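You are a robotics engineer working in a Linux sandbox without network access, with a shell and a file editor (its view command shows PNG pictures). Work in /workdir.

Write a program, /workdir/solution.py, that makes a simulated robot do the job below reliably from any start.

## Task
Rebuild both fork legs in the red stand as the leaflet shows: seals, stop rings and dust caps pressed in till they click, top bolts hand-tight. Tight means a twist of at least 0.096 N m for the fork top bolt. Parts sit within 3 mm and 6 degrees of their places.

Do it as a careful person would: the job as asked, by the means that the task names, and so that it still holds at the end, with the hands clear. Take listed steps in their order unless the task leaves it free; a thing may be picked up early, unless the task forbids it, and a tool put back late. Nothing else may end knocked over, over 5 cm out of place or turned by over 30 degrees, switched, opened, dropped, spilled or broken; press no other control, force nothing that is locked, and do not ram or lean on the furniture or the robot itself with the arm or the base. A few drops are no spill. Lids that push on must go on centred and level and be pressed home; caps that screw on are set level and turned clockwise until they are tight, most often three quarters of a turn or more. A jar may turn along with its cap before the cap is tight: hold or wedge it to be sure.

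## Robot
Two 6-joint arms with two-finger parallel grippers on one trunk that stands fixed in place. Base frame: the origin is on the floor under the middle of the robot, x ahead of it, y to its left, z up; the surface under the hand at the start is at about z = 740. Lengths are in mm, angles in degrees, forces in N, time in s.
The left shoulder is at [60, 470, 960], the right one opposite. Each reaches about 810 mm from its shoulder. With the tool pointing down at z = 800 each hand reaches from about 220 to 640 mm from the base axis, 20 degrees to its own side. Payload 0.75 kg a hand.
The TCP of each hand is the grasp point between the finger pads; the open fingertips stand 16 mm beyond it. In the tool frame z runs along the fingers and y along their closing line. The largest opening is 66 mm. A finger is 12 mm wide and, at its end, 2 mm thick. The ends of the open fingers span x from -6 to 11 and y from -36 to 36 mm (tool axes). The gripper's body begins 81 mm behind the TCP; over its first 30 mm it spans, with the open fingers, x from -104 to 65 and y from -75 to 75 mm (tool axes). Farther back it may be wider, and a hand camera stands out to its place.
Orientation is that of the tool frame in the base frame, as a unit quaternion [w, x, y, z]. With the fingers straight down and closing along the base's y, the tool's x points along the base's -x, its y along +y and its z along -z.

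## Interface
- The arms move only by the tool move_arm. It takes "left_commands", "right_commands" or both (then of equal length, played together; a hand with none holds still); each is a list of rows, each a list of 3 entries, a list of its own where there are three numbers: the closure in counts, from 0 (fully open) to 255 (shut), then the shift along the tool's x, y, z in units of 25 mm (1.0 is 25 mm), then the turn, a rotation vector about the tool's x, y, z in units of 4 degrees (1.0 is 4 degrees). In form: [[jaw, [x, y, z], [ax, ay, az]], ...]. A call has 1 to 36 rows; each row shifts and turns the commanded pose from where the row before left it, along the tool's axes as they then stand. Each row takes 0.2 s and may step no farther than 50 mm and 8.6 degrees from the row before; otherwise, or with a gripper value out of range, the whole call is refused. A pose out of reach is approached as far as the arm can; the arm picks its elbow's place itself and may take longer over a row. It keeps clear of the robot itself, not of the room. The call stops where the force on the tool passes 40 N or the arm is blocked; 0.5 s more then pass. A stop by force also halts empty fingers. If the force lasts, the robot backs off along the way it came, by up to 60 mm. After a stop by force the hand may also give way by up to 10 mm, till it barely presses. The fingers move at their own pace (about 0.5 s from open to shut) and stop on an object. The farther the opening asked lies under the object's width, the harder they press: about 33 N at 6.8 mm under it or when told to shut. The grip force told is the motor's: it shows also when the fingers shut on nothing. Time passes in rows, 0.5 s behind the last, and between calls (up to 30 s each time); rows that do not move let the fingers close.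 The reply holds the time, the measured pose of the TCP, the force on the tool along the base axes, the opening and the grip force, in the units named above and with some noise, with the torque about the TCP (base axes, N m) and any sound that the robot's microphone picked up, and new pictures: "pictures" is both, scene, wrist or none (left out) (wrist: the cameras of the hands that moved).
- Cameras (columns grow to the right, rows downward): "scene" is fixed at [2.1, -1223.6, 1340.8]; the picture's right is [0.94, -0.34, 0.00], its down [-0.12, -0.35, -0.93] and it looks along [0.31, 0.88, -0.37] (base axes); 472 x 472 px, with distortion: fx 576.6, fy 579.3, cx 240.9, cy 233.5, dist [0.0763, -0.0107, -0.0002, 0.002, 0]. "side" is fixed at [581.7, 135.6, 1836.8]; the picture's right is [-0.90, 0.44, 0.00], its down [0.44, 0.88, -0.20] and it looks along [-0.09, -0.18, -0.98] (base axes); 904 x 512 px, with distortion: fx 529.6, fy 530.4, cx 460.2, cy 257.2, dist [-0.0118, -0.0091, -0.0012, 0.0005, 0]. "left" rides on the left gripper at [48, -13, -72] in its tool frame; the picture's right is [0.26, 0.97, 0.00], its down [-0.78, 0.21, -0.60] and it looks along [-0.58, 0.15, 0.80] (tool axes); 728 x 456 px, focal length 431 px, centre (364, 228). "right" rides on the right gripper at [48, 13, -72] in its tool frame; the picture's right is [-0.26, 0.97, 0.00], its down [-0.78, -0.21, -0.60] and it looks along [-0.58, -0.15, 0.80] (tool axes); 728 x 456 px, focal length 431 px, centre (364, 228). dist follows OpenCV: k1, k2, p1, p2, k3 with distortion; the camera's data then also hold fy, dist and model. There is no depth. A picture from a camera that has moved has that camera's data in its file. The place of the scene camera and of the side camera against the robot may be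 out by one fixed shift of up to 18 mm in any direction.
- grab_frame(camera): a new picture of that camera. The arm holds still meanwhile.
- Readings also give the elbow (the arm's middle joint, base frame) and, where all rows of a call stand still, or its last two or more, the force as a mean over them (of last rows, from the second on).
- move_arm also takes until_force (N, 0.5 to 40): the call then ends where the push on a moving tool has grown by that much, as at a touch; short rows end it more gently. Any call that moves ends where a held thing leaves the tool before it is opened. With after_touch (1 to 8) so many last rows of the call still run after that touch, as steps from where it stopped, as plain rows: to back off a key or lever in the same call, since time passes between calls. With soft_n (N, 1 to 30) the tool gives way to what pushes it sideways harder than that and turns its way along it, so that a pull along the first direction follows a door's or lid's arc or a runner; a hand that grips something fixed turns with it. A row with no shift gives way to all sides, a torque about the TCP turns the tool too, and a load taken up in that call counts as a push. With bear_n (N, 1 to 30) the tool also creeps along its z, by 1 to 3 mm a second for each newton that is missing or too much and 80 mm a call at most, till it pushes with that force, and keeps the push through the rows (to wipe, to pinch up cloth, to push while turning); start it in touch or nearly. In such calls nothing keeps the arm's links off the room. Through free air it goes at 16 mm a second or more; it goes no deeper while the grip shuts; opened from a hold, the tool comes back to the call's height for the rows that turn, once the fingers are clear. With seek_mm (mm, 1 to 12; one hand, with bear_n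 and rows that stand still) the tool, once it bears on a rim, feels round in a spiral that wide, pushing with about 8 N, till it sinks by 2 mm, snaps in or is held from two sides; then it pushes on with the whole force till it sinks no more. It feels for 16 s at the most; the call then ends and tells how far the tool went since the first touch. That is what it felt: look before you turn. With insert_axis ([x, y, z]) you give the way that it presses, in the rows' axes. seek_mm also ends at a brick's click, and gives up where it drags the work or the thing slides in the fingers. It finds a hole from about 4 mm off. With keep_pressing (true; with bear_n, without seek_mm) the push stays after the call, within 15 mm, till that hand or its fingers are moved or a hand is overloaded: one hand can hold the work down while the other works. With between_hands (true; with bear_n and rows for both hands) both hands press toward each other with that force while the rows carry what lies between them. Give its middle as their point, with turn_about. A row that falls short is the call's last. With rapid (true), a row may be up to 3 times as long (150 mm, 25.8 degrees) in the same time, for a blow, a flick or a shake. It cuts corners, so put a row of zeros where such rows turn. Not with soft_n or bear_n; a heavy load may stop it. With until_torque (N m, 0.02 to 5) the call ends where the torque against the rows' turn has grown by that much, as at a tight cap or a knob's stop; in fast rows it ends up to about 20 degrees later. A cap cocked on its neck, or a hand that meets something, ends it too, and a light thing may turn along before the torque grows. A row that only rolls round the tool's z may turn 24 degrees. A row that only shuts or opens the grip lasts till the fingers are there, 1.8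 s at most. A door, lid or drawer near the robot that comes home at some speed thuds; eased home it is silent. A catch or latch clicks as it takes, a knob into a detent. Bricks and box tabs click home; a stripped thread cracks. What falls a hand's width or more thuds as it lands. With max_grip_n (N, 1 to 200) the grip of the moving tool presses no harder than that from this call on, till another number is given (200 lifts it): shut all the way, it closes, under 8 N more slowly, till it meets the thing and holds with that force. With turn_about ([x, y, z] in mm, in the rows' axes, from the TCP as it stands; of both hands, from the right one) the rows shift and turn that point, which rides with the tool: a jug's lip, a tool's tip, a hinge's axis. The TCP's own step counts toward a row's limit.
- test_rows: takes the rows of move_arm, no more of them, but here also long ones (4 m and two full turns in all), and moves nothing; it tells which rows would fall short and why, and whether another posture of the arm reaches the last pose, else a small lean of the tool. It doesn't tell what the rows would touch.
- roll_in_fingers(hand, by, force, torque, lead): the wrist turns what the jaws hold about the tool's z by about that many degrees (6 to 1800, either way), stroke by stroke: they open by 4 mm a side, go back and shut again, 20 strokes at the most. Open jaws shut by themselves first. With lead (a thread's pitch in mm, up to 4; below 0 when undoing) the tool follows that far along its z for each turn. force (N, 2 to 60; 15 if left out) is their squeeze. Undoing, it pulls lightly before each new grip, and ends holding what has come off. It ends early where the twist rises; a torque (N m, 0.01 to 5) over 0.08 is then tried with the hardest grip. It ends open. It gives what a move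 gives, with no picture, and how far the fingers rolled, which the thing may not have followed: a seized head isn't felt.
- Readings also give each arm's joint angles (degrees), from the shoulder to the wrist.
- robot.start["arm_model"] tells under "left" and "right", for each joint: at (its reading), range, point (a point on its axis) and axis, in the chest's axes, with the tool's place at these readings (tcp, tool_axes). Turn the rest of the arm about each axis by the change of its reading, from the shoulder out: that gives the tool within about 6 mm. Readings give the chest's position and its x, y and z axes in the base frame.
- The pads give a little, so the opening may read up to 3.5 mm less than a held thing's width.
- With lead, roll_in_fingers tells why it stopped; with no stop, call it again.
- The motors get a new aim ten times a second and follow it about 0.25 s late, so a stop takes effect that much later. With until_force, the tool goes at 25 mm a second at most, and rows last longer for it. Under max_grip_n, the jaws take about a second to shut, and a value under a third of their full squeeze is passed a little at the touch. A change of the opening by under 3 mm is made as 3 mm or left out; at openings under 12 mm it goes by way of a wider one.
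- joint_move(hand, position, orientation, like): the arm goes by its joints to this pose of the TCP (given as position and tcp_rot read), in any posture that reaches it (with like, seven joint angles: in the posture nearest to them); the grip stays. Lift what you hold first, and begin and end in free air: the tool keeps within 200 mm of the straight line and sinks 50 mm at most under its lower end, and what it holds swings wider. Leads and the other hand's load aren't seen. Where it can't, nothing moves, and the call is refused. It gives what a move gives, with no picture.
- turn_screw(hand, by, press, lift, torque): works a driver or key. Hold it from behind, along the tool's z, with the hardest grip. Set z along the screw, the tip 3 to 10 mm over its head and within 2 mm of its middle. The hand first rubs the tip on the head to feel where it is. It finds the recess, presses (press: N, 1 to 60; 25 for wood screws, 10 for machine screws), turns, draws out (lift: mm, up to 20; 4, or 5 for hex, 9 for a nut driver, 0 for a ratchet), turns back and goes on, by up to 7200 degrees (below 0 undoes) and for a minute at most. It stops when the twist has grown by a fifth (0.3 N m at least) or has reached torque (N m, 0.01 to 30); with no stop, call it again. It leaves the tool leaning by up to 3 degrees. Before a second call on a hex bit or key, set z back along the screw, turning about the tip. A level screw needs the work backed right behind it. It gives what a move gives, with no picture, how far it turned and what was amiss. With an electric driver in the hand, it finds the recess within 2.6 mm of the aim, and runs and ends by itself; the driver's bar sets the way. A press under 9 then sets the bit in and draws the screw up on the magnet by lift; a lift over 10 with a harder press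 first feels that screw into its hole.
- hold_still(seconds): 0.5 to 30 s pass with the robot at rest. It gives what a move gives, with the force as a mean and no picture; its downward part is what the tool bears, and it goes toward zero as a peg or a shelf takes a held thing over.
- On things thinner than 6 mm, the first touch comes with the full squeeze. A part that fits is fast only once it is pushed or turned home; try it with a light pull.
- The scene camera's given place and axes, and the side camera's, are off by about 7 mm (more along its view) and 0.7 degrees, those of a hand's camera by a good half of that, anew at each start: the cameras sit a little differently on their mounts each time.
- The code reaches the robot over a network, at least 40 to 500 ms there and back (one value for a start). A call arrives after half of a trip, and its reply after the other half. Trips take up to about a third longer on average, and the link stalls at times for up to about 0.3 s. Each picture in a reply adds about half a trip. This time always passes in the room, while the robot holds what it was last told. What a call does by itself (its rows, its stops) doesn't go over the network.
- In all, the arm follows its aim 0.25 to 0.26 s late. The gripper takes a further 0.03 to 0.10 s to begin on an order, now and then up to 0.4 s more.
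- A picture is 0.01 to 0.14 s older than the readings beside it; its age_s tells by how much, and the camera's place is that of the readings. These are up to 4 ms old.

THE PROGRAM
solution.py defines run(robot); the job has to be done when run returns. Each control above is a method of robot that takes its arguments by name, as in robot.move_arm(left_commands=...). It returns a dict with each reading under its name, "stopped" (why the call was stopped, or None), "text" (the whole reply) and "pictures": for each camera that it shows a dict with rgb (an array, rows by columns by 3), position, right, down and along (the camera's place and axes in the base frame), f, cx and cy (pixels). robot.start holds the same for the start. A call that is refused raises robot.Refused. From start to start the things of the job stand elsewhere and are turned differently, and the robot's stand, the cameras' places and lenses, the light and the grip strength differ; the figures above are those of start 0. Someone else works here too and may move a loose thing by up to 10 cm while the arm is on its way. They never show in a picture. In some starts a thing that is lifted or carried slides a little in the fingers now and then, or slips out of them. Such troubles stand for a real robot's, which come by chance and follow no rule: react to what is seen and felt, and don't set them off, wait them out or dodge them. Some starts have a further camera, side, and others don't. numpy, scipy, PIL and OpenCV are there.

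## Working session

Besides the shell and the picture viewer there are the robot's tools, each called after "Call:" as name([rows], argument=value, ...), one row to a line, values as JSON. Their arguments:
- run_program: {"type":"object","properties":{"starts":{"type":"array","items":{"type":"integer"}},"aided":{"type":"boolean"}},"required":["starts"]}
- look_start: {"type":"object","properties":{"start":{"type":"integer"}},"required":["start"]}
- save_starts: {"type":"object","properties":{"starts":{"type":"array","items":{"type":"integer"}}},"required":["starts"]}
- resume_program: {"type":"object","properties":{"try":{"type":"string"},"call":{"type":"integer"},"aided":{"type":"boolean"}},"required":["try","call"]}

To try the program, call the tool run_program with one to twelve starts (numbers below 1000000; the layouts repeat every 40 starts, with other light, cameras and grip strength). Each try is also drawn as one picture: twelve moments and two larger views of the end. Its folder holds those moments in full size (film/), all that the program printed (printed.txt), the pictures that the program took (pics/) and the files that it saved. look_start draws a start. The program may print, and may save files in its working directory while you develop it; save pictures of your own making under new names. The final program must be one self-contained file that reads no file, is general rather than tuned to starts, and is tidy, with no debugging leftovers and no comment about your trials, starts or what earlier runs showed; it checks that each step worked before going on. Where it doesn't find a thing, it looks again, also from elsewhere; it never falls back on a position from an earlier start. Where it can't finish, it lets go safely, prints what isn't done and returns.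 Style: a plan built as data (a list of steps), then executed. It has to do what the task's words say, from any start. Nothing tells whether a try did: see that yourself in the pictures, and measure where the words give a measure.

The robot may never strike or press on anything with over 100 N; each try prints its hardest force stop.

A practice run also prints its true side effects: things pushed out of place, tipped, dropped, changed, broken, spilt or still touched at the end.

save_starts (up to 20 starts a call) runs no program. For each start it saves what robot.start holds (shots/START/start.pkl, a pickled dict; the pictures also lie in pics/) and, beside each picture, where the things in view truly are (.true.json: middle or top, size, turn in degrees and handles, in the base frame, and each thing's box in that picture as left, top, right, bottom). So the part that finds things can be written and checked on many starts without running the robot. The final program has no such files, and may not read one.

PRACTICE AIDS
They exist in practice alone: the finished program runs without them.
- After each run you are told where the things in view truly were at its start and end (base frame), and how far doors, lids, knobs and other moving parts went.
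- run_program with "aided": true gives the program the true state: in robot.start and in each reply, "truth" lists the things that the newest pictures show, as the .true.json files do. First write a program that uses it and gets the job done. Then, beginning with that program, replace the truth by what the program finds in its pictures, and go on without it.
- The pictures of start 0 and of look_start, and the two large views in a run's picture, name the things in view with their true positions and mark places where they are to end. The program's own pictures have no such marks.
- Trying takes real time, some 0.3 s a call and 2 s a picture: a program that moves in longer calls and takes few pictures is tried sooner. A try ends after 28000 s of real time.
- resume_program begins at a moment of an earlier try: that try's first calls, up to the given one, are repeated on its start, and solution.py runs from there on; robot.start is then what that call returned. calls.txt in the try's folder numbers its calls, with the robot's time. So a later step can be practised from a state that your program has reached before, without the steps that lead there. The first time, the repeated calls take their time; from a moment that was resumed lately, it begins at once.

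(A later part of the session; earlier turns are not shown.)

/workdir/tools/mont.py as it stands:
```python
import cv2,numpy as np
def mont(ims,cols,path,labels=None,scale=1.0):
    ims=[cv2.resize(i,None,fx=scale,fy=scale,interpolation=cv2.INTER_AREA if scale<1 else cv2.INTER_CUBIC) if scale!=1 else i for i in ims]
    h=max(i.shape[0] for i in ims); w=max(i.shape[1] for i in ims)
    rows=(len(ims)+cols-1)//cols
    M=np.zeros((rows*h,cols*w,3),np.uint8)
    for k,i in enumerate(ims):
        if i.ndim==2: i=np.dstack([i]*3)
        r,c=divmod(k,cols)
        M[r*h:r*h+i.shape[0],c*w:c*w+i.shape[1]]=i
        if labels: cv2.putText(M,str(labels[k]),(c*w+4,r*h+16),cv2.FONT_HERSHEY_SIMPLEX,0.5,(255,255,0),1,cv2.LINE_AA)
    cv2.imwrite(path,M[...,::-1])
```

```bash
cd /workdir && cat src/40_vision.py src/50_calibration.py
```

```text
# ---------------------------------------------------------------------------------------------------- pictures

NOMINAL_MOUNT = {
    hand: frame([48.3, -12.7 * s, -72.6], Rotation.from_matrix(
        [[0.256 * s, -0.7757, -0.5768], [0.9667, 0.2054 * s, 0.1529 * s], [0, -0.5967, 0.8024]]).as_matrix())
    for hand, s in SIDE.items()}
FINGER_HULL = ConvexHull(
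    [[-1.3, -0.1, 15.8], [8.5, -0.1, 15.8], [8.5, 2.2, 15.8], [-1.3, 2.2, 15.8], [-17.8, 4.5, -30], [15.7, 3.5, -20],
     [15.7, 17.7, -20], [-15, 21, -30]] + [[x, y, z] for x, z in ((-27, -52), (24, -42), (28, -52)) for y in (4, 27)]
).equations
HAND_HULL = ConvexHull([[x, y, z] for x, w, z in ((-30, 75, -60), (30, 75, -60), (-115, 22, -95), (65, 30, -72),
                                                 (-115, 22, -120), (65, 30, -120), (-35, 35, -230), (35, 35, -230))
                        for y in (-w, w)]).equations


def crosses(hull, eye, points, margin):
    """Whether the line from the eye to each point passes through a convex body, grown by a margin."""
    start = hull[:, :3] @ eye + hull[:, 3] - margin
    rate = (points - eye) @ hull[:, :3].T
    with np.errstate(divide="ignore", invalid="ignore"):
        t = -start / rate
    return np.where(rate < 0, t, 0).max(1, initial=0) < np.where(rate >= 0, t, 1).min(1, initial=1)


class View:
    """One picture of a hand camera, with the posture of both arms at that moment."""

    def __init__(self, arm, picture):
        self.arm, self.q, self.gap = arm, arm.q.copy(), arm.gap
        self.other_q, self.other_gap = arm.other.q.copy(), arm.other.gap
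        self.rgb, self.focal = picture["rgb"], picture["f"]
        self.middle = np.array([picture["cx"], picture["cy"]], float) - 0.5
        self.image = cv2.GaussianBlur(np.sqrt(self.rgb.astype(np.float32)), (0, 0), 0.7)
        self.camera, self.mask = arm.pose @ arm.mount, None

    @property
    def tool(self):
        return self.camera @ inverse(self.arm.mount)

    def pixels(self, seen):
        """Pixels of points that are given in the camera's frame."""
        return self.middle + self.focal * seen[..., :2] / np.maximum(seen[..., 2:], 1.0)

    def project(self, points):
        return self.pixels(carry(inverse(self.camera), points))

    def rays(self, pixels):
        flat = (np.atleast_2d(pixels) - self.middle) / self.focal
        return unit(np.c_[flat, np.ones(len(flat))] @ self.camera[:3, :3].T)

    def in_frame(self, points, border=5):
        seen = carry(inverse(self.camera), points)
        uv = self.pixels(seen)
        return (seen[:, 2] > 12) & np.all(uv > border, 1) & np.all(uv < np.array(self.rgb.shape[1::-1]) - border, 1)

    def shows(self, points, bodies=(), margin=0.8, border=5):
        """Which points are in the picture and hidden neither by a hand nor by one of the bodies (shape, pose)."""
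        clear, eye = self.in_frame(points, border), self.camera[:3, 3]
        for tool, gap, own in ((self.tool, self.gap, True), (self.arm.other.pose_at(self.other_q), self.other_gap, False)):
            local, origin = carry(inverse(tool), points[clear]), carry(inverse(tool), eye)
            hidden = np.zeros(len(local), bool) if own else crosses(HAND_HULL, origin, local, 3)
            for mirror in ([1, 1, 1], [1, -1, 1]):
                hidden |= crosses(FINGER_HULL, origin * mirror - Y * gap / 2, local * mirror - Y * gap / 2, margin)
            clear[clear] = ~hidden
        for shape, pose in bodies:
            clear[clear] = ~shape.hides(carry(inverse(pose), eye), carry(inverse(pose), points[clear]))
        return clear

    def open_mask(self):
        """1 where the picture looks past both hands, else 0."""
        if self.mask is None:
            rows, columns = self.rgb.shape[:2]
            pixels = np.stack(np.meshgrid(np.arange(3.5, columns, 8), np.arange(3.5, rows, 8)), -1)
            clear = self.shows(self.camera[:3, 3] + 600 * self.rays(pixels.reshape(-1, 2)), margin=2, border=0)
            self.mask = np.kron(clear.reshape(pixels.shape[:2]), np.ones((8, 8))).astype(np.float32)
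        return self.mask


def sample(image, pixels):
    flat = np.asarray(pixels, np.float32).reshape(-1, 2)
    rows = max(1, -(-len(flat) // 4096))
    padded = np.resize(flat, (rows * 4096, 2)).reshape(rows, 4096, 2) if rows > 1 else flat[None]
    values = cv2.remap(image, padded, None, cv2.INTER_LINEAR, borderMode=cv2.BORDER_REPLICATE)
    return values.reshape((-1,) + image.shape[2:])[:len(flat)].reshape(np.shape(pixels)[:-1] + image.shape[2:])


# ---------------------------------------------------------------------------------------------------- fitting edges

EDGE_STEP = 0.5
FAINT_EDGE = 0.3


class Edges:
    """Edge points of a model in one view. place(x) gives the model's frame in the camera's for parameters x."""

    def __init__(self, view, points, tangents, place):
        self.view, self.points, self.tangents, self.place = view, points, tangents, place

    def measure(self, x, reach):
        """Normal shift of each point per parameter, and the edge strength along its normal."""
        view, pose = self.view, self.place(x)
        uv = view.pixels(carry(pose, self.points))
        along = unit(view.pixels(carry(pose, self.points + 0.01 * self.tangents)) - uv)
        normal = along[:, ::-1] * [1, -1]
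        nudged = np.array([self.place(x + 0.01 * e) for e in np.eye(len(x))])
        rates = 100 * ((view.pixels(carry(nudged, self.points)) - uv) * normal).sum(-1).T
        offsets = np.arange(-reach - 1, reach + 1.1, EDGE_STEP)
        line = uv[:, None] + offsets[:, None] * normal[:, None]
        colours = sum(sample(view.image, line + k * along[:, None]) for k in (-1.2, 0, 1.2)) / 3
        return rates, norm(colours[:, 4:] - colours[:, :-4])


def edge_peaks(strength):
    """Where along each normal the strength has a peak, in steps, and how trustworthy that peak is."""
    before, here, after = np.roll(strength, 1, 1), strength, np.roll(strength, -1, 1)
    peak = (here >= before) & (here > after) & (here > FAINT_EDGE)
    peak[:, [0, -1]] = False
    place = np.arange(strength.shape[1]) + 0.5 * (before - after) / np.minimum(before - 2 * here + after, -1e-6)
    return place, peak * here / (here + 1.0)


def search_edges(rates, trust, centre, spread, random):
    """The change of the parameters that lays most model points on edges, by a narrowing random search."""
    picked = np.linspace(0, len(rates) - 1, min(len(rates), 300)).astype(int)
    rates, trust, middle = rates[picked].astype(np.float32), trust[picked].astype(np.float32), trust.shape[1] // 2
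    rows = np.arange(len(rates)) * trust.shape[1]
    stiffness = (rates * spread).T @ (rates * spread) / len(rates)
    trials = np.vstack([np.zeros(len(spread)), centre + spread * random.normal(size=(3000, len(spread)))])
    width = np.sqrt(np.trace(stiffness))
    for keep in (60, 30, 12, 4, 1):
        width = max(width / 2.2, 0.8)
        steps = np.arange(-int(3 * width / EDGE_STEP), int(3 * width / EDGE_STEP) + 1)
        table = np.max([np.roll(trust, k, 1) * np.exp(-0.5 * (k * EDGE_STEP / width) ** 2) for k in steps], 0)
        table[:, [0, -1]] = 0
        index = np.clip(np.rint(trials.astype(np.float32) @ rates.T / EDGE_STEP).astype(int) + middle, 0, 2 * middle)
        score = table.ravel()[index + rows].mean(1) - 0.004 * (((trials - centre) / spread) ** 2).sum(1)
        best = trials[np.argsort(-score)[:keep]]
        scatter = np.linalg.cholesky(np.linalg.inv(stiffness * 4 / width ** 2 + 4 * np.eye(len(spread))))
        trials = np.vstack([best, np.repeat(best, 1200 // keep, 0)
                            + spread * (random.normal(size=(1200 // keep * keep, len(spread))) @ scatter.T)])
    return best[0]


def fit_edges(model, spread, reaches=(12, 4, 2), start=None):
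    """Fits parameters (0 give or take spread) so that the edges of model(x) meet those in the pictures.

    Gives the parameters, the share of model points that met an edge, and their number.
    """
    spread, random = np.asarray(spread, float), np.random.default_rng(0)
    x = np.zeros(len(spread)) if start is None else np.array(start, float)
    for reach in reaches:
        measured = [edges.measure(x, reach) for edges in model(x) if len(edges.points)]
        if sum(len(rates) for rates, _ in measured) < 12:
            return x, 0.0, 0
        rates = np.vstack([m[0] for m in measured])
        place, trust = edge_peaks(np.vstack([m[1] for m in measured]))
        place = (place - place.shape[1] // 2) * EDGE_STEP
        change = search_edges(rates, trust, -x, spread, random) if reach > 4 else np.zeros(len(x))
        for window in (min(reach / 2, 1.8), 1.0, 0.7, 0.7):
            apart = place - (rates @ change)[:, None]
            weight = trust / (1 + (apart / window) ** 2) ** 2
            pick = (np.arange(len(rates)), weight.argmax(1))
            w = weight[pick] * min(1.0, 300 / len(rates)) ** 0.5 / 0.5
            change = np.linalg.solve((rates.T * w) @ rates + np.diag(spread ** -2.0),
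                                     rates.T @ (w * place[pick]) - x / spread ** 2)
        x = x + change
    met = (trust[pick] > 0) & (np.abs(apart[pick]) < 1.0)
    return x, met.mean(), int(met.sum())


def nudge(x):
    return frame(x[:3], turn(x[3:6]))


def fit_body(views, shape, pose, spread, pivot=None, others=(), reaches=(12, 4, 2), stretch=np.eye(3)):
    """Refines a body's pose. It may shift and turn by about spread along the axes of the pivot frame."""
    pivot = frame(pose[:3, 3]) if pivot is None else pivot
    local = inverse(pivot) @ pose

    def model(x):
        body = pivot @ nudge(x) @ local
        for view in views:
            points, tangents = shape.edges(carry(inverse(body), view.camera[:3, 3]))
            points = points @ stretch
            clear = view.shows(carry(body, points), others)
            ahead = inverse(view.camera) @ pivot
            yield Edges(view, points[clear], tangents[clear], lambda y, ahead=ahead: ahead @ nudge(y) @ local)

    x, share, count = fit_edges(model, spread, reaches)
    return pivot @ nudge(x) @ local, share, count
# ---------------------------------------------------------------------------------------------------- finding the kit

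# Joint offsets, the shoulder's place against the kit, and the shift and turn of the camera's mount.
CALIBRATION_SPREAD = np.array([1.2] * 6 + [300, 300, 2] + [3] * 3 + [1] * 3)
KIT_BLOCKS = [((290.4, -379, TABLE), (599.6, 379, TRAY)), ((290.4, 378.8, 767.9), (599.6, 389.6, 767.9)),
              ((290.4, -389.6, 767.9), (599.6, -378.8, 767.9)), ((400.1, -99.8, 751.5), (529.9, 99.8, 760.8))]
LABEL = ((403.4, -35.4, 761.5), (414.8, 35.4, 761.5))
FINGER_LINES = (((-1.27, -0.07, 15.84), (-17.77, 4.56, -30)), ((-1.27, -0.07, 15.84), (8.49, -0.07, 15.84)),
                ((8.49, 2.14, 15.84), (15.7, 17.74, -20)))
LEGS = [(SHAPES["leg"], frame(LEG[hand])) for hand in HANDS]
STAND = [(Shape((0, 761, 0), (24, 761, 0), (24, 925, 0), (0, 925, 0)), frame([465, y, 0])) for y in (-60, -20, 20, 60)]


def block_edges(low, high, eye, spacing):
    """The edges of a block's top, and those at its foot that face the eye."""
    corners = np.array([[low[0], low[1], 0], [high[0], low[1], 0], [high[0], high[1], 0], [low[0], high[1], 0]])
    pieces = []
    for a, b in zip(corners, np.roll(corners, -1, 0)):
        facing = np.cross(unit(b - a), Z) @ unit(eye - a - Z * low[2]) > 0.15 and high[2] > low[2]
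        pieces += [line_points(a + Z * z, b + Z * z, spacing) for z in (high[2], low[2])[:1 + facing] if norm(b - a) > 11]
    return joined(pieces)


def kit_edges(view):
    """Edge points of the tray, the stand and what the tray keeps in its holders, as far as the view shows them."""
    eye = view.camera[:3, 3]
    points, tangents = joined([block_edges(*block, eye, 6) for block in KIT_BLOCKS] + [block_edges(*LABEL, eye, 3)])
    open_air = (np.abs(points[:, 1]) != 379) | (points[:, 2] > 760)
    pieces = [(points[open_air], tangents[open_air])]
    bodies = [(SHAPES[kind], holder_pose(kind, hand)) for kind in ("washer", "tube") for hand in HANDS]
    for shape, pose in bodies + LEGS:
        if view.in_frame(carry(pose, shape.profile[:, 1:2] * Z), -60).any():
            points, tangents = shape.edges(carry(inverse(pose), eye))
            step = 1 + (shape is not SHAPES["leg"])
            pieces.append((carry(pose, points[::step]), tangents[::step] @ pose[:3, :3].T))
    points, tangents = joined(pieces)
    clear = view.shows(points, STAND + LEGS, 2) & (norm(points - eye) < 650)
    return points[clear], tangents[clear]


def finger_edges(view):
    pieces = [line_points((np.array(a) + Y * view.gap / 2) * mirror, (np.array(b) + Y * view.gap / 2) * mirror, 2.5)
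              for a, b in FINGER_LINES for mirror in ([1, 1, 1], [1, -1, 1])]
    points, tangents = joined(pieces)
    clear = view.in_frame(carry(view.tool, points))
    return points[clear], tangents[clear]


def floor_picture(view, image, low, high, cell, height):
    """An image of the view laid onto a level plane: the plane's points, the values there and where it is seen."""
    points = np.stack(np.meshgrid(np.arange(low[0], high[0], cell), np.arange(low[1], high[1], cell), [height],
                                  indexing="ij"), -1)[:, :, 0]
    pixels = view.project(points.reshape(-1, 3)).reshape(points.shape[:2] + (2,))
    ahead = (points - view.camera[:3, 3]) @ view.camera[:3, 2] > 20
    seen = ahead & (sample(np.pad(view.open_mask()[1:-1, 1:-1], 1), pixels) > 0.99)
    return points, sample(image, pixels), seen


def match_colours(view, slack):
    """Shifts and turns a view till the green tray, the red plate and the wood round them lie where they belong."""
    rgb = cv2.blur(view.rgb.astype(np.float32), (5, 5))
    redness = np.clip((rgb[..., 0] - rgb[..., 1]) / (rgb.sum(2) + 60), -0.05, 0.22)
    cell, low, high = 4.0, np.array([254, -440]), np.array([626, 440])
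    margin = cell * int(slack / cell)
    camera, best = view.camera, (-np.inf, view.camera)
    for angle in np.arange(-6, 6.1, 1.5):
        view.camera = frame(camera[:3, 3], about(2, angle) @ camera[:3, :3])
        points, values, seen = floor_picture(view, redness, low - margin, high + margin, cell, 752)
        kit = points[int(margin / cell):-int(margin / cell), int(margin / cell):-int(margin / cell)]
        on_tray = (np.abs(kit[..., 0] - 445) < 155) & (np.abs(kit[..., 1]) < 390)
        on_plate = (np.abs(kit[..., 0] - 465) < 65) & (np.abs(kit[..., 1]) < 100)
        expected = np.where(on_plate, 2.0, np.where(on_tray, -1.0, 1.0)).astype(np.float32)
        scores = cv2.matchTemplate(np.where(seen, values - 0.01, 0).astype(np.float32), expected, cv2.TM_CCORR)
        shift = np.array(np.unravel_index(scores.argmax(), scores.shape)) * cell - margin
        if scores.max() > best[0]:
            best = (scores.max(), shifted(view.camera, np.r_[-shift, 0]))
    view.camera = best[1]


def place_view(view, spread, reaches):
    """Corrects a view's camera pose by the kit's edges. Gives the share and the number of edge points met."""
    first = view.camera
    distance = np.median(norm(kit_edges(view)[0] - first[:3, 3]).tolist() or [300])
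    pivot = first @ frame(distance * unit([0, -0.2, 1]))
    ahead = inverse(first) @ pivot

    def model(x):
        view.camera = pivot @ inverse(nudge(x)) @ inverse(ahead)
        yield Edges(view, *kit_edges(view), lambda y: ahead @ nudge(y) @ inverse(pivot))

    x, share, count = fit_edges(model, spread, reaches)
    view.camera = pivot @ inverse(nudge(x)) @ inverse(ahead)
    return share, count


class Calibration:
    """Learns from views of the kit where an arm stands and by how much its readings and its camera are off."""

    def __init__(self, arm, kit):
        self.arm, self.views, self.marks = arm, [], []
        self.adopt(np.r_[np.zeros(6), -kit, np.zeros(6)])

    def mount(self, x):
        return NOMINAL_MOUNT[self.arm.hand] @ nudge(x[9:])

    def camera(self, x, view):
        return shifted(forward(view.q + x[:6])[0], SHOULDER[self.arm.hand] + x[6:9]) @ self.mount(x)

    def adopt(self, x):
        self.x, self.arm.offsets, self.arm.mount = x, x[:6], self.mount(x)
        self.arm.base = SHOULDER[self.arm.hand] + x[6:9]
        for view in self.views:
            view.camera = self.camera(x, view)

    def add(self, view, slack):
        """Takes in a view if the kit is found in it, within about slack of where it is expected."""
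        first = view.camera
        for by_colour in (False, True)[slack > 20:]:
            view.camera = first
            if by_colour:
                match_colours(view, max(slack, 40))
            share, count = place_view(view, [4, 4, 6, 2, 2, 1.2], (28, 12, 4, 2))
            if share > 0.45 and count > 60:
                break
        else:
            view.camera = first
            return False
        points = kit_edges(view)[0]
        points = points[np.linspace(0, len(points) - 1, 30).astype(int)]
        self.views.append(view)
        self.marks.append((points, view.project(points)))

        def misses(x):
            off = [v.pixels(carry(inverse(self.camera(x, v)), p)) - uv for v, (p, uv) in zip(self.views, self.marks)]
            return np.r_[np.ravel(off) / 2, x / CALIBRATION_SPREAD]

        self.adopt(least_squares(misses, self.x, loss="soft_l1", x_scale=CALIBRATION_SPREAD).x)
        return True

    def refine(self):
        """Fits all that is unknown to the edges of the kit and of the fingers in all views at once."""
        def model(x):
            self.adopt(x)
            for view in self.views:
                yield Edges(view, *kit_edges(view), lambda y, view=view: inverse(self.camera(y, view)))
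                yield Edges(view, *finger_edges(view), lambda y: inverse(self.mount(y)))

        x, share, _ = fit_edges(model, CALIBRATION_SPREAD, (4, 4, 3, 2), self.x)
        self.adopt(x)
        return share
```

```bash
cd /workdir && cat src/55_looking.py src/65_grasps.py exp/s1.py tools/build.py
```

```text
# ---------------------------------------------------------------------------------------------------- looking

PARKED = np.array([0.0, -25, 95, 0, 75, 0])
KIT_GUESS = np.array([60.0, -20, 0])
AIMING_PIXEL = np.array([0.0, -0.24, 1])
VIEW_AXES = leaning(*np.array(list(itertools.product(range(0, 360, 12), range(4, 100, 8), range(0, 360, 45)))).T)
# Near views that teach an arm its errors where it will work: (x, y, z) on its own side, distance, dip.
NEAR_VIEWS = (((465, 60, 950), 140, 45), ((330, 135, 760), 170, 50), ((465, 60, 950), 230, 60),
              ((540, 110, 760), 200, 45), ((465, 60, 950), 170, 20))


def past_the_legs(eyes, points):
    """For each eye and point, whether the line between them clears both legs."""
    way = eyes[:, None] - points
    clear = np.ones(way.shape[:2], bool)
    for leg in LEG.values():
        reach = np.clip((RIM - points[:, 2]) / np.maximum(way[..., 2], 1), 0, 1)
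        t = np.clip(((leg - points)[:, :2] * way[..., :2]).sum(-1) / ((way[..., :2] ** 2).sum(-1) + 1), 0, reach)
        clear &= norm((points + t[..., None] * way - leg)[..., :2]) > 42
    return clear


def floor_cells(low, high):
    """Places on the table where a part could lie, on a grid."""
    cells = np.stack(np.meshgrid(np.arange(low[0], high[0] + 1, 20), np.arange(low[1], high[1] + 1, 20), [755]), -1)
    cells = cells.reshape(-1, 3).astype(float)
    return cells[(cells[:, 0] > 255) & ((np.abs(cells[:, 0] - 465) > 55) | (np.abs(cells[:, 1]) > 100))]


class Crew:
    """Both arms with their cameras."""

    def __init__(self, robot):
        self.robot, self.room = robot, Room()
        self.arms = {hand: Arm(robot, hand, self.room) for hand in HANDS}
        self.calibrations, self.outlook = {}, {}
        for hand, other in zip(HANDS, HANDS[::-1]):
            self.arms[hand].other = self.arms[other]
            self.calibrations[hand] = Calibration(self.arms[hand], KIT_GUESS)
        self.room.put_robot(-KIT_GUESS)
        for hand, arm in self.arms.items():
            self.outlook[hand] = cv2.erode(View(arm, robot.start["pictures"][hand]).open_mask(), np.ones((61, 61)),
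                                           borderValue=0)

    def look(self, *arms):
        reply = self.robot.move_arm(pictures="wrist", **{arm.hand + "_commands": [[arm.jaw, [0] * 3, [0] * 3]] for arm in arms})
        for arm in self.arms.values():
            arm.take_in(reply)
        return [View(arm, reply["pictures"][arm.hand]) for arm in arms]

    def park(self, arm):
        if np.abs(arm.q - PARKED).max() > 8:
            arm.travel(PARKED)

    def covers(self, arm, cameras, points):
        """For each camera pose and point, whether a part there would be seen whole and near enough."""
        seen = carry(inverse(cameras), points)
        pixels = [364, 228] + 431 * seen[..., :2] / np.maximum(seen[..., 2:], 1)
        steep = unit(cameras[:, None, :3, 3] - points)[..., 2] > 0.6
        return ((sample(self.outlook[arm.hand], pixels) > 0.5) & steep & (norm(seen) < 460)
                & past_the_legs(cameras[:, :3, 3], points))

    def vantage(self, arm, target, distance, dip, judge=None, room=20.0):
        """Joint angles from which the arm's camera looks down on a target. judge(q, cameras) adds costs."""
        axes = VIEW_AXES @ arm.mount[:3, :3]
        sight = axes @ unit(AIMING_PIXEL)
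        cameras = frame(target - distance * sight, axes)
        q = arm.joints_for(cameras @ inverse(arm.mount))
        cost = (0.3 * posture_cost(q) + ((np.degrees(np.arcsin(-sight[:, 2])) - dip) / 10) ** 2
                + np.abs(q - arm.q).sum(1) / 400)
        ways = np.argsort(cost)[:min(400, np.isfinite(cost).sum())]
        if judge and len(ways):
            ways = ways[np.argsort(cost[ways] + judge(q[ways], cameras[ways]))]
        for some in np.array_split(ways, 8):
            free = some[arm.clearance(q[some]).min(1) > room] if len(some) else ()
            if len(free):
                return q[free[0]]
        return None

    def view_from(self, arm, q):
        arm.jaw = 0
        arm.travel(q)
        return self.look(arm)[0]

    def sameness(self, arm, q):
        """A cost for postures like those from which the arm has seen the kit already."""
        known = [view.q for view in self.calibrations[arm.hand].views] or [PARKED]
        return -np.minimum(np.abs(q[:, None] - np.array(known))[..., 3:].sum(-1).min(1) / 50, 2.5)

    def sweep(self, arm, cells, distance=320.0):
        """Gives one view after another till all the cells have been seen."""
        while len(cells) > 2:
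            crowd = (norm(cells[:, None] - cells) < 110).sum(1)
            target = cells[crowd.argmax()]
            q = self.vantage(arm, target, distance, 72, lambda q, cameras: self.sameness(arm, q)
                             - 9 * self.covers(arm, cameras, cells).sum(1) / crowd.max(), room=35)
            if q is not None:
                view = self.view_from(arm, q)
                yield view
                cells = cells[~self.covers(arm, view.camera[None], cells)[0]]
            cells = cells[norm(cells - target) > 45]

    def find_kit(self, arm):
        """Looks from high up till the kit is found, and tells the other arm, too, where it stands."""
        calibration, other = self.calibrations[arm.hand], self.calibrations[arm.other.hand]
        for x, y, dip in ((450, 60, 65), (400, 150, 60), (500, 0, 55), (400, -50, 55), (520, 180, 65)):
            q = self.vantage(arm, np.array([x, y * SIDE[arm.hand], 760]), 440, dip, room=55)
            if q is not None and calibration.add(self.view_from(arm, q), 40 if other.views else 160):
                if not other.views:
                    other.adopt(np.r_[np.zeros(6), calibration.x[6:9], np.zeros(6)])
                self.room.put_robot(calibration.x[6:9])
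                return
        raise Trouble("the %s hand's camera does not find the tray" % arm.hand)

    def survey(self, arm):
        """Looks over the arm's half of the table and learns the arm's errors on the way. Gives the views."""
        calibration, side, views = self.calibrations[arm.hand], SIDE[arm.hand], []
        self.park(arm.other)
        self.find_kit(arm)
        for view in self.sweep(arm, floor_cells((260, -40), (660, 500)) * [1, side, 1]):
            views.append(view)
            calibration.add(view, 15)
        for target, distance, dip in NEAR_VIEWS:
            q = self.vantage(arm, np.multiply(target, [1, side, 1]), distance, dip, lambda q, _: self.sameness(arm, q), 30)
            if q is not None:
                calibration.add(self.view_from(arm, q), 5)
        if len(calibration.views) < 5 or calibration.refine() < 0.5:
            raise Trouble("the %s hand's views of the tray do not agree" % arm.hand)
        for view in views:
            view.camera = calibration.camera(calibration.x, view)
        return views
# ---------------------------------------------------------------------------------------------------- choosing grasps

@dataclass(frozen=True)
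class Handling:
    """How a kind of part is held. Heights are those of the lowest fingertip corner along the part's own axis."""
    width: float
    heights: tuple
    ahead: float
    tilt: float
    gap: float = 0.0
    force: float = 200.0
    either_end: bool = False


HANDLING = {
    "washer": Handling(36, (-2.5,), 1, 40, force=15, either_end=True),
    "seal": Handling(37, (-1.5,), 2, 45, gap=33),
    "ring": Handling(36, (-2.5,), 1, 40, force=12, either_end=True),
    "driver": Handling(35.4, (-14,), 6, 55),
    "tube": Handling(26, (-8, -25, 15, 45), 6, 62),
    "cap": Handling(45, (-3,), 3, 52, gap=41.5),
    "damper": Handling(20.6, (39.5,), 3.5, 60),
    "spring": Handling(19, (8, -10), 5.5, 60, either_end=True),
    "spacer": Handling(20, (0,), 2, 52, either_end=True),
    "bolt": Handling(22.4, (3,), 1, 55),
}
TILTS = np.arange(34, 91, 4)
LOWEST_CORNER = {0: np.array([8.49, 0, 15.84]), 180: np.array([-1.27, 0, 15.84])}
FINGERS = len(finger_balls(0))
HOVER, ENTRY = 35.0, 80.0


def grasp(tilt, roll, height, ahead):
    """The tool's pose in a part's frame, with its lowest fingertip corner at that height, a little past the axis."""
    axes = leaning(0, tilt, roll)
    return frame(np.array([ahead, 0, height]) - axes @ LOWEST_CORNER[roll], axes)


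def turned_about(pose, angles):
    """A pose turned about its own z by each of the angles."""
    return pose @ frame(np.zeros(3), about(2, np.asarray(angles, float)))


def drawn_back(pose, distance):
    """A tool pose drawn back along its fingers and a little upward."""
    return shifted(pose, distance * unit(0.4 * Z - pose[..., :3, 2]))


def posture_cost(q):
    """Postures near a joint's end, with the elbow stretched or the wrist straight, are less exact."""
    room = joint_room(q)
    return np.where(room < 0, np.inf, 0.25 * np.maximum(12 - room, 0) + (np.maximum(75 - q[..., 2], 0) / 18) ** 2
                    + (np.maximum(32 - q[..., 4], 0) / 10) ** 2)


def crowding_cost(clear, fingers, body):
    """Grows as the fingers and the rest of the arm come near to things, and is infinite under the given least room."""
    near, rest = clear[:, :FINGERS].min(1) - fingers, clear[:, FINGERS:].min(1) - body
    return np.where((near < 0) | (rest < 0), np.inf, np.maximum(3 - near, 0) ** 2 / 3 + np.maximum(10 - rest, 0) ** 2 / 30)


def pose_costs(arm, stages, gap, skip=(), fingers=1.0, body=3.0, given=0.0):
    """The cost of each of many ways, each given as a few tool poses that the arm has to pass."""
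    joints = [arm.joints_for(poses) for poses in stages]
    cost = given + posture_cost(joints[0])
    for q in joints[1:]:
        cost = np.where((joint_room(q) < -2) | (np.abs(q - joints[0]).max(-1) > 60), np.inf, cost)
    crowding = np.zeros(cost.shape)
    for q in joints:
        open_ways = np.isfinite(cost + crowding)
        if open_ways.any():
            clear = arm.clearance(q[open_ways], skip, gap, NO_LOAD, alone=True)
            crowding[open_ways] = np.maximum(crowding[open_ways], crowding_cost(clear, fingers, body))
    return cost + crowding


def grasps_of(kind):
    """The ways to hold a kind of part, and how much each differs from the best way."""
    handling = HANDLING[kind]
    ways = list(itertools.product(TILTS, (0, 180), handling.heights))
    camera_below = -1.0 if kind == "bolt" else 2.5
    return (np.array([grasp(tilt, roll, height, handling.ahead) for tilt, roll, height in ways]),
            np.array([((tilt - handling.tilt) / 14) ** 2 + camera_below * (roll == 0) + handling.heights.index(height)
                      for tilt, roll, height in ways]))


def set_down_costs(arm, kind, grasps, spot, skip=(), rise=25.0):
    """For each grasp and each heading: the tool's pose and its cost, with the part upright at a spot."""
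    poses = turned_about(frame(spot), np.arange(0, 360, 6))[None] @ grasps[:, None]
    return poses, pose_costs(arm, [poses, shifted(poses, Z * rise)], min(FULL_GAP, HANDLING[kind].width + 12), skip)


@dataclass
class Pick:
    cost: float
    arm: "Arm"
    grasp: np.ndarray
    gap: float


def plan_pick(arm, part, grasps, costs):
    """The best way for an arm to take a part, given what each grasp costs later on."""
    handling, best = HANDLING[part.kind], Pick(np.inf, arm, None, 0.0)
    usable = np.isfinite(costs)
    angles = np.arange(0, 360, 7.5)
    turns = turned_about(np.eye(4), angles)
    turn_cost = np.abs(angles % 60 - 30) / -12 + 2.5 if part.kind == "bolt" else np.zeros(len(angles))
    if handling.either_end:
        turns, turn_cost = np.vstack([turns, frame(np.zeros(3), about(0, 180)) @ turns]), np.tile(turn_cost, 2)
    held = turns[None] @ grasps[usable, None]
    poses = part.pose @ held
    given = costs[usable, None] + turn_cost + np.where(poses[..., 2, 2] > -0.2, np.inf, 0)
    if abs(part.pose[2, 2]) < 0.5:
        given = given + (np.degrees(np.arcsin(np.abs(poses[..., 2, 1]))) / 20) ** 2
    skip = [part] + [(hand, part.kind) for hand in HANDS]
    for extra, spare in ((0.0, 16), (2.0, 9)):
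        if usable.any() and best.cost > given.min() + extra + 1:
            gap = min(FULL_GAP, handling.width + spare)
            stages = [poses, drawn_back(poses, HOVER / 2), drawn_back(poses, ENTRY), shifted(poses, Z * 45)]
            cost = pose_costs(arm, stages, gap, skip, given=given + extra)
            if cost.min() < best.cost:
                best = Pick(cost.min(), arm, held[np.unravel_index(cost.argmin(), cost.shape)], gap)
    return best
import pickle,time
np.set_printoptions(precision=2,suppress=True,linewidth=170)
def run(robot):
    crew=Crew(robot); log=[]; look=crew.look
    def spy(*arms):
        V=look(*arms)
        for v in V: log.append(dict(hand=v.arm.hand,q=v.q,gap=v.gap,other_q=v.other_q,rgb=v.rgb,truth=v.arm.reply.get('truth'),t=v.arm.reply['time_s']))
        return V
    crew.look=spy; S={}
    try:
        for h in HANDS:
            n=len(log); S[h]=len(crew.survey(crew.arms[h])); c=crew.calibrations[h]; print(h,len(log)-n,S[h],len(c.views),c.x)
    finally:
        pickle.dump((log,{h:c.x for h,c in crew.calibrations.items()},S,{k:v for k,v in robot.start.items() if k!='pictures'}),open('survey.pkl','wb'))
import glob,sys
def source(upto='99'): return '\n\n'.join(open(f).read() for f in sorted(glob.glob('/workdir/src/*.py')) if f.split('/')[-1][:2]<=upto)
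if __name__=='__main__':
    if len(sys.argv)>1:   # experiment: library + given files
        open('/workdir/solution.py','w').write(source('79')+'\n\n'+'\n\n'.join(open(f).read() for f in sys.argv[1:]))
    else: open('/workdir/solution.py','w').write(source())
    open('/workdir/tools/lib.py','w').write(source())
```

```bash
cd /workdir && cat tools/dev.py tools/layouts.py tools/reach.py && cat exp/h.py
```

```text
import sys,pickle,time
import os; os.path.exists("/workdir/view/a.png") and os.remove("/workdir/view/a.png")
sys.path.insert(0,'/workdir/tools')
import build
exec(build.source(),globals())
from mont import mont
from scipy.optimize import least_squares
np.set_printoptions(precision=2,suppress=True,linewidth=170)
class FakeArm:
    def __init__(s,mount): s.mount=mount; s.other=s
    def pose_at(s,q): return q
def fake(rgb,cam,mount,gap,other=None,ogap=66):
    v=View.__new__(View); v.arm=FakeArm(mount); v.gap=gap; v.other_q=frame([0,0,3000]) if other is None else other; v.other_gap=ogap; v.rgb=rgb; v.focal=430.6
    v.middle=np.array([363.5,227.5]); v.image=cv2.GaussianBlur(np.sqrt(rgb.astype(np.float32)),(0,0),0.7); v.camera=cam; v.mask=None; return v
def shots(run):
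    S=pickle.load(open(f'/workdir/runs/{run}/shots.pkl','rb')); V=[]
    for s in S:
        v=fake(s['rgb'],s['cam'],s['mount'],s['gap'],s.get('tool2'),s.get('gap2',66)); v.s=s; V.append(v)
    return V
def draw(v,bodies,scale=3,pad=25,extra=None,gamma=.75,size=None,others=()):
    P=[]
    for shape,pose in bodies:
        p,t=shape.edges(carry(inverse(pose),v.camera[:3,3])); p=carry(pose,p); P.append(p[v.shows(p,others)])
    if extra is not None: P.append(extra)
    uv=v.project(np.vstack(P))
    if not len(uv): return np.zeros((10,10,3),np.uint8)
    lo=np.maximum(uv.min(0)-pad,0).astype(int); hi=np.minimum(uv.max(0)+pad,[728,456]).astype(int)
    if size: scale=size/max(hi-lo)
    im=cv2.resize((255*(v.rgb[lo[1]:hi[1],lo[0]:hi[0]]/255.)**gamma).astype(np.uint8),None,fx=scale,fy=scale,interpolation=cv2.INTER_CUBIC)
    for u in (uv-lo+.5)*scale-.5: cv2.circle(im,tuple(np.rint(u*8).astype(int).tolist()),8,(255,0,255),-1,cv2.LINE_AA,3)
    return im
def radial(v,pose,z,r0,r1,others=()):
    rs=np.arange(r0,r1,.05); P=np.array([carry(pose,circle(r,z,180)) for r in rs]); ok=v.shows(P[-1],others)&v.shows(P[0],others)
    C=sample(v.image,v.project(P.reshape(-1,3)).reshape(len(rs),180,2))[:,ok]; g=np.median(norm(C[6:]-C[:-6]),1)
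    return [(round(float(rs[i+3]),2),round(float(g[i]),2)) for i in range(2,len(g)-2) if g[i]==g[max(0,i-6):i+7].max() and g[i]>.15]

def told_camera(picture):
    axes = np.c_[picture["right"], picture["down"], picture["along"]]
    return frame(picture["position"], Rotation.from_matrix(axes).as_matrix())
def overlay(v,P,scale=1,gamma=.8):
    im=cv2.resize((255*(v.rgb/255.)**gamma).astype(np.uint8),None,fx=scale,fy=scale,interpolation=cv2.INTER_CUBIC)
    for u in (v.project(P)+.5)*scale-.5: cv2.circle(im,tuple(np.rint(u*8).astype(int).tolist()),8,(255,0,255),-1,cv2.LINE_AA,3)
    return im
import json,glob,numpy as np
def truth(k):
    out=[]
    for f in sorted(glob.glob(f'/workdir/shots/{k}/pics/*.true.json')):
        for t in json.load(open(f))['things']:
            if not any(o['name']==t['name'] and o['centre']==t['centre'] for o in out): out.append(t)
    return out
def kit(k):
    c=[x for x in truth(k) if 'chrome' in x['name']][0]['centre']; return np.array([c[0]-564,c[1]-(225 if c[1]>0 else -225),c[2]-768.])
exec(open('/workdir/tools/dev.py').read())
from layouts import *
KIND={'spring spacer':'spacer','fork oil seal':'seal','fork dust cap':'cap','fork top bolt':'bolt'}
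class FakeRobot: pass
def world(k):
    r=FakeRobot(); r.start=pickle.load(open(f'/workdir/shots/{k}/start.pkl','rb')); room=Room(); d=kit(k); room.put_robot(-d); A={h:Arm(r,h,room) for h in HANDS}
    for h,o in zip(HANDS,HANDS[::-1]): A[h].other=A[o]; A[h].base=SHOULDER[h]-d-[4,0,0]
    room.parts=[Part(kind,holder_pose(kind,h)) for h in HANDS for kind in HOLDERS]+[Part('driver',frame(DRIVER_HOME))]
    for t in truth(k):
        if t['name'] in KIND:
            c=np.array(t['centre'])-d; R=np.eye(3)
            if t['tilt']>50: R=about(2,t['yaw']+90)@about(1,t['tilt'])
            elif t['tilt']>1: R=about(1,-t['tilt']) if c[0]<400 else about(1,t['tilt'])
            p=Part(KIND[t['name']],frame(c,R)); p.t=t; room.parts.append(p)
    return room,A
SPOT={'washer':RIM+5,'seal':RIM+6,'ring':RIM+5,'driver':RIM+20,'tube':RIM+133,'cap':TUBE_TOP+10,'damper':TUBE_TOP+53,'spring':TUBE_TOP+63,'spacer':TUBE_TOP+14,'bolt':TUBE_TOP+14}
if __name__=='__main__':
  for k in map(int,sys.argv[1:]):
    room,A=world(k); out=[]; t0=time.time(); C={}
    for p in room.parts:
        for h in HANDS:
            if p.kind!='driver' and p.place[1]*SIDE[h]<0: continue
            G,c=grasps_of(p.kind)
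            if (h,p.kind) not in C: C[h,p.kind]=set_down_costs(A[h],p.kind,G,LEG[h]+Z*SPOT[p.kind],skip=[(h,'leg')])[1].min(1)
            b=plan_pick(A[h],p,G,c+C[h,p.kind])
            if b.cost>9:
                free=plan_pick(A[h],p,G,c)
                out.append(f"{h[0]}-{p.kind}{p.place[:2].astype(int)}{'t%d'%p.t['tilt'] if hasattr(p,'t') and p.t['tilt'] else ''}:{b.cost:.0f}/{free.cost:.0f}")
    print(k,kit(k)[:2].astype(int),'%.0fs'%(time.time()-t0),' '.join(out),flush=True)
# ---- dev harness (known calibration of start 0)
import pickle,time,os
np.set_printoptions(precision=2,suppress=True,linewidth=170)
CAL={'left':([0.69,0.56,0.31],[0.4,0.14,-0.17,-0.84,-0.68,-1.7,-3.6,0.05,-0.02,2.58,1.67,-2.23,0.52,0.34,0.4]),
     'right':([-0.15,-0.62,-0.25],[0.29,-0.18,0.44,-0.92,-2.21,1.6,-4.73,0.8,1.57,-3.31,-1.75,1.86,-0.16,-0.18,0.35])}
def M0(h):
    s=SIDE[h]; return frame([48.3,-12.7*s,-72.6],Rotation.from_matrix([[.256*s,-.7757,-.5768],[.9667,.2054*s,.1529*s],[0,-.5967,.8024]]).as_matrix())
class Spy:
    def __init__(s,robot): s.robot=robot; s.start=robot.start; s.n=0; s.log=open('log.txt','w'); s.Refused=robot.Refused
    def __getattr__(s,name):
        def call(**kw):
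            r=getattr(s.robot,name)(**kw); s.n+=1
            extra=[l for l in r['text'].split('\n') if not l.startswith(('left_','right_','time_s','chest','left joints','right joints','truth'))]
            if name!='grab_frame':
                print(s.n,name,{k:(len(v) if 'commands' in k else v) for k,v in kw.items()},r.get('time_s'),[(r[h+'_position'],r[h+'_contact_force'],r[h+'_torque'],r[h+'_finger_gap'],r[h+'_grasp_force']) for h in HANDS if h+'_commands' in kw or kw.get('hand')==h],r['stopped'],extra,file=s.log,flush=True)
                if extra: print('   >',s.n,' | '.join(extra)[:260])
            return r
        return call
class Lab:
    def __init__(s,robot,resume=None):
        s.robot=Spy(robot); s.room=Room(); s.A={h:Arm(s.robot,h,s.room) for h in HANDS}; s.shots=[]; s.mem={}
        for h,o in zip(HANDS,HANDS[::-1]):
            a=s.A[h]; a.other=s.A[o]; x=np.array(CAL[h][1]); a.offsets=x[:6]; a.base=SHOULDER[h]+x[6:9]
            a.mount=frame(M0(h)[:3,3]+x[9:12],M0(h)[:3,:3]@turn(x[12:15]))
        for h in HANDS:
            g=SIDE[h]
            for n,c,ax,r,l in (('washer',(327,135*g,757),Z,18,15),('ring',(327,270*g,757),Z,18.5,16),('damper',(394,180*g,761),Y,11,100),('spring',(504,200*g,764),Y,10,120),('tube',(564,225*g,768),Y,13,260)): s.room.put(h+' '+n,c,ax,r,l)
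        s.room.put('driver',(335,0,779),Z,21,60)
        if resume:
            st=pickle.load(open(resume,'rb')); s.room.cylinders.update(st['cyl']); s.robot.n=st['n']; s.mem=st['mem']
            for h in HANDS: s.A[h].command,s.A[h].jaw,_,s.A[h].load=st[h]
    def mark(s,name):
        a=s.A['left']; a.play([a.aim])
        pickle.dump(dict(cyl=s.room.cylinders,n=s.robot.n,mem=s.mem,**{h:(a.command,a.jaw,a.sag,a.load) for h,a in s.A.items()}),open(name+'.pkl','wb')); print('MARK',name,s.robot.n)
    def pic(s,h,tag,show=None):
        g=s.robot.grab_frame(camera=h); p=g['pictures'][h]; d=dict(hand=h,tag=tag,rgb=p['rgb'],truth=g.get('truth'))
        if h in HANDS:
            a=s.A[h]; c=frame(p['position'],np.c_[p['right'],p['down'],p['along']]); c[:3,:3]=Rotation.from_matrix(c[:3,:3]).as_matrix()
            q=backward(shifted(c@inverse(M0(h)),-np.array(CAL[h][0])-SHOULDER[h]))
            d.update(q=q,tool=a.pose_at(q),cam=a.pose_at(q)@a.mount,gap=a.gap,mount=a.mount)
        s.shots.append(d); pickle.dump(s.shots,open('shots.pkl','wb'))
        if show and g.get('truth'):
            T=g['truth']['things'] if isinstance(g['truth'],dict) else g['truth']
            print(' ',len(s.shots)-1,tag,[(t['name'].split()[-1],t['centre'],t['tilt'],t['yaw']) for t in T if any(w in t['name'].split() for w in show.split()) and t['centre'][1]>0])
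        return d
    def go(s,h,pose):
        a=s.A[h]; q=a.joints_for(pose)
        if joint_room(q)<0: print('REACH',q)
        a.travel(q)
    def best(s,h,poses,skip=(),gap=None,load=None,cost=0,verbose=False):
        a=s.A[h]; q=a.joints_for(poses); room=joint_room(q); ok=np.where(room>2)[0]
        cl=a.clearance(q[ok],skip,gap,load)[:,110:].min(1)
        score=np.minimum(cl,15)+20*np.minimum(cl-3,0)+0.3*np.minimum(room[ok],25)-0.01*np.abs(q[ok]-a.q).sum(1)-(cost[ok] if np.ndim(cost) else 0)
        i=score.argmax()
        if verbose: print('  best',ok[i],q[ok[i]],'clear %.1f'%cl[i])
        return poses[ok[i]]
    def watch(s,h,target,dist=170,dip=25,pixel=(364,110)):
        a=s.A[h]; ray=a.mount[:3,:3]@unit([pixel[0]-364,pixel[1]-228,430.6]); P=[];C=[]
        for hd in range(-180,180,10):
            for t in range(0,100,8):
                for roll in (0,180):
                    R=leaning(hd,t,roll); d=R@ray; P.append(frame(target-dist*d-R@a.mount[:3,3],R)); C.append(abs(np.degrees(np.arcsin(-d[2]))-dip)*.3)
        s.go(h,s.best(h,np.array(P),cost=np.array(C)))
def corner_grasp(tilt,roll,height,back=0.0):
    """tool pose in the part's frame: lowest finger corner at this height on the axis (moved forward by back)"""
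    R=leaning(0,tilt,roll); c=np.array([-1.27 if roll else 8.49,0,15.84])
    return frame(np.array([back,0,height])-R@c,R)
def around(part,grasp,step=5): return part@frame(np.zeros(3),about(2,np.arange(-180,180,step)))@grasp
def rod_balls(pose,r,length):
    n=max(2,int(length/8)); return np.c_[carry(pose,np.vstack([circle(r,z,8) for z in np.linspace(-length/2,length/2,n)])),np.zeros(8*n)]
def pick(L,h,name,part,grasp,width,r,length,force=200,up=40,pose=None):
    a=L.A[h]; L.room.cylinders.pop(name,None)
    T=L.best(h,around(part,grasp),gap=min(66,width+16),verbose=True) if pose is None else pose
    L.room.put(name,part[:3,3],part[:3,2],r,length); a.jaw=int(255*(1-min(66,width+16)/66))
    L.go(h,shifted(T,Z*45)); pt=carry(inverse(grasp),np.zeros(3)); a.settle(shifted(T,Z*30),pt,1.5,2); L.pic(h,name+' hover')
    a.glide(shifted(T,Z*1)); m0=carry(a.pose,pt)-part[:3,3]; ok=a.settle(T,pt,.8,.7); print(name,'glide miss',m0,'settled',ok,carry(a.pose,pt)-part[:3,3])
    L.pic(h,name+' around'); L.room.cylinders.pop(name)
    a.set_gap(0,3,max_grip_n=force); print('  gap',a.gap,a.reply[h+'_grasp_force'])
    L.mem['held']=inverse(a.pose)@part; L.pic(h,name+' shut')
    a.load=rod_balls(L.mem['held'],r,length); a.glide(shifted(a.pose,Z*up),15); L.pic(h,name+' lifted')
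def place_pose(L,h,z,grasp,skip=(),**k):
    pt=L.mem['held'][:3,3]; T=L.best(h,around(frame(LEG[h]+Z*z),grasp),skip=skip,verbose=True,**k); return shifted(T,LEG[h]+Z*z-carry(T,pt)),pt
def drop(L,h,name,part,grasp,width,r,length,z,show,force):
    a=L.A[h]; pick(L,h,name,part,grasp,width,r,length,force)
    T,pt=place_pose(L,h,z,grasp,load=np.zeros((0,4)))
    L.go(h,shifted(T,Z*30)); a.settle(shifted(T,Z*12),pt,1,1.5); L.pic(h,name+' over',show)
    L.mark(name.split()[-1]+'_over')
    a.glide(T,4); ok=a.settle(T,pt,.5,.8); print('  miss',ok,carry(a.pose,pt)-carry(T,pt))
    L.pic(h,name+' at',show); L.pic('right',name+' at')
    a.set_gap(width+12,2); a.load=np.zeros((0,4)); L.pic(h,name+' free',show)
    a.glide(shifted(a.pose,Z*30),15)
def down(a): return (-Z@a.command[:3,:3]).tolist()
def mid_grasp(tilt,roll,height,pinch=(2,0,4)):
    R=leaning(0,tilt,roll); return frame(Z*height-R@pinch,R)
def push(L,h,tip,forces):
    a=L.A[h]; base=a.aim; q0=a.q.copy()
    for F in forces:
        st=a.play([base+a.give(tip,-Z*F)]*2); r=a.reply; print('  push',F,a.q-q0,r[h+'_contact_force'],carry(a.pose,tip))
        if st or 'heard' in r['text']: break
    if not st: a.play([base]*2)
def look(L,hands,tag,show=None):
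    a=L.A[hands[0]]; r=L.robot.move_arm(**{h+'_commands':[[L.A[h].jaw,[0,0,0],[0,0,0]]] for h in hands},pictures='wrist')
    for b in L.A.values(): b.take_in(r)
    V=[]
    for h in hands:
        b=L.A[h]; v=View(b,r['pictures'][h]); V.append(v)
        v.d=dict(hand=h,tag=tag,rgb=v.rgb,q=v.q,tool=b.pose,cam=v.camera,gap=b.gap,mount=b.mount,tool2=b.other.pose,gap2=b.other.gap,truth=r.get('truth'),bodies=[]); L.shots.append(v.d)
    if show: tell(L,r,tag,show)
    save(L); return V
def save(L): pickle.dump(L.shots,open('shots.pkl','wb'))
def things(r): return r['truth']['things'] if isinstance(r['truth'],dict) else r['truth']
def tell(L,r,tag,show): print(' ',len(L.shots)-1,tag,[(t['name'].split()[-1],t['centre'],t['tilt'],t['yaw']) for t in things(r) if any(w in t['name'].split() for w in show.split()) and t['centre'][1]>0 and t['centre'][2]>790])
def gauge(L,h,kind,target,tpose,tag,both=True,show=None,spread=(2,.5,2,1,5,1)):
    """anchors the views on the target, fits the held part; returns the arm's shift (true-believed)"""
    a=L.A[h]; V=look(L,[h,a.other.hand] if both else [h],tag,show); shape=SHAPES[kind]; part=a.pose@L.mem['held']; shifts=[]
    for v in V:
        Q,sh,n=fit_body([v],SHAPES[target],tpose,[1.5,1.5,.7,.01,.01,.01],others=[(shape,part)],reaches=(12,4,2))
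        d=Q[:3,3]-tpose[:3,3]; print('   anchor',d,round(sh,2),n); v.camera=shifted(v.camera,-d); shifts.append(-d); v.d['cam']=v.camera
    tool=V[0].tool; part=tool@L.mem['held']
    st=np.eye(3)
    if kind in('cap','seal'):
        u=L.mem['held'][1,:3]*[1,1,0]; w=np.cross(Z,u); k=1-a.gap/(2*shape.radius); st=st-.5*k*np.outer(u,u)+.1*k*np.outer(w,w)
    Q,sh,n=fit_body(V,shape,part,spread,stretch=st,pivot=tool@frame([2,0,8]),others=[(SHAPES[target],tpose)],reaches=(25,8,4,2))
    L.mem['held']=inverse(tool)@Q; tip=carry(Q,[0,0,shape.bottom])
    print('   part moved',carry(Q,[0,0,shape.bottom])-carry(part,[0,0,shape.bottom]),'share',round(sh,2),n,'tip',tip,'axis',Q[:3,2]*57.3)
    for v in V: v.d['bodies']=[(kind,Q),(target,tpose)]
    save(L); return shifts[0]
def upright(L,h,shift,tip_z):
    a=L.A[h]; part=a.pose@L.mem['held']; return part
def goal_for(L,h,kind,z,shift):
    a=L.A[h]; part=a.pose@L.mem['held']; R=turn_onto(part[:3,2],Z)@part[:3,:3]
    return frame(LEG[h]+Z*(z-SHAPES[kind].bottom)-shift,R)@inverse(L.mem['held']),carry(L.mem['held'],[0,0,SHAPES[kind].bottom])
def pick2(L,h,name,kind,part,grasp,width,force=200,up=40,gap=0,measure=True,tilt=.1):
    a=L.A[h]; L.room.cylinders.pop(name,None); S=SHAPES[kind]
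    C=around(part,grasp); T=L.best(h,C,gap=min(66,width+16),verbose=True,cost=np.abs(C[:,2,1])*200*(abs(part[2,2])<.5)); g=inverse(part)@T
    L.room.put(name,part[:3,3],part[:3,2],S.radius,S.length); a.jaw=int(255*(1-min(66,width+16)/66))
    L.go(h,shifted(T,Z*45)); pt=carry(inverse(grasp),np.zeros(3)); a.settle(shifted(T,Z*30),pt,1.5,2); v,=look(L,[h],name+' hover')
    if measure:
        Q,sh,n=fit_body([v],S,part,[3,3,tilt/3,tilt,tilt,.1],reaches=(25,8,4,2)); print('   found',Q[:3,3]-part[:3,3],round(sh,2),n); part=Q; T=part@g; v.d['bodies']=[(kind,Q)]
    a.glide(shifted(T,Z*1)); ok=a.settle(T,pt,.7,.7); print(name,'settled',ok,carry(a.pose,pt)-part[:3,3])
    L.room.cylinders.pop(name); before=inverse(a.pose)@part
    a.set_gap(gap,3,max_grip_n=force); print('  gap',a.gap,a.reply[h+'_grasp_force'])
    held=inverse(a.pose)@part; held[1,3]=0; L.mem['held']=held
    a.load=rod_balls(held,S.radius,S.length); a.glide(shifted(a.pose,Z*up),15); look(L,[h],name+' lifted')
    return T
def over(L,h,kind,z,grasp,watch=(150,20),dz=0):
    a=L.A[h]; S=SHAPES[kind]
    T=L.best(h,around(frame(LEG[h]+Z*(z-S.bottom)),inverse(frame(np.zeros(3),turn_onto(L.mem['held'][:3,2],inverse(grasp)[:3,2]))@L.mem['held'])),load=np.zeros((0,4)),verbose=True)
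    T=frame(LEG[h]+Z*(z-S.bottom),turn_onto((T@L.mem['held'])[:3,2],Z)@(T@L.mem['held'])[:3,:3])@inverse(L.mem['held'])
    L.go(h,shifted(T,Z*20))
    if watch: L.watch(a.other.hand,LEG[h]+Z*(z+dz),watch[0],watch[1],(380,120))
    a.settle(T,carry(L.mem['held'],[0,0,S.bottom]),1,1.5)
def park(L,h): L.go(h,frame([280,250*SIDE[h],1080],leaning(0,10,0)))
def lower(L,h,T,tip,depth,step=2.0):
    a=L.A[h]; st=a.glide(shifted(T,-Z*depth),step); print('  lowered',carry(a.pose,tip),st,a.reply[h+'_contact_force'])
def back_off(L,h,d=60): a=L.A[h]; a.glide(shifted(a.pose,-d*unit(a.pose[:3,2]*[1,1,0])),15)
TOP=1066.; TUBE=frame(LEG['left']+Z*936)

SHAPES['top']=Shape((11.05,100,0),(13,100,0),(13,129.3,1),(12.2,130,0),(11.05,130,1))
```

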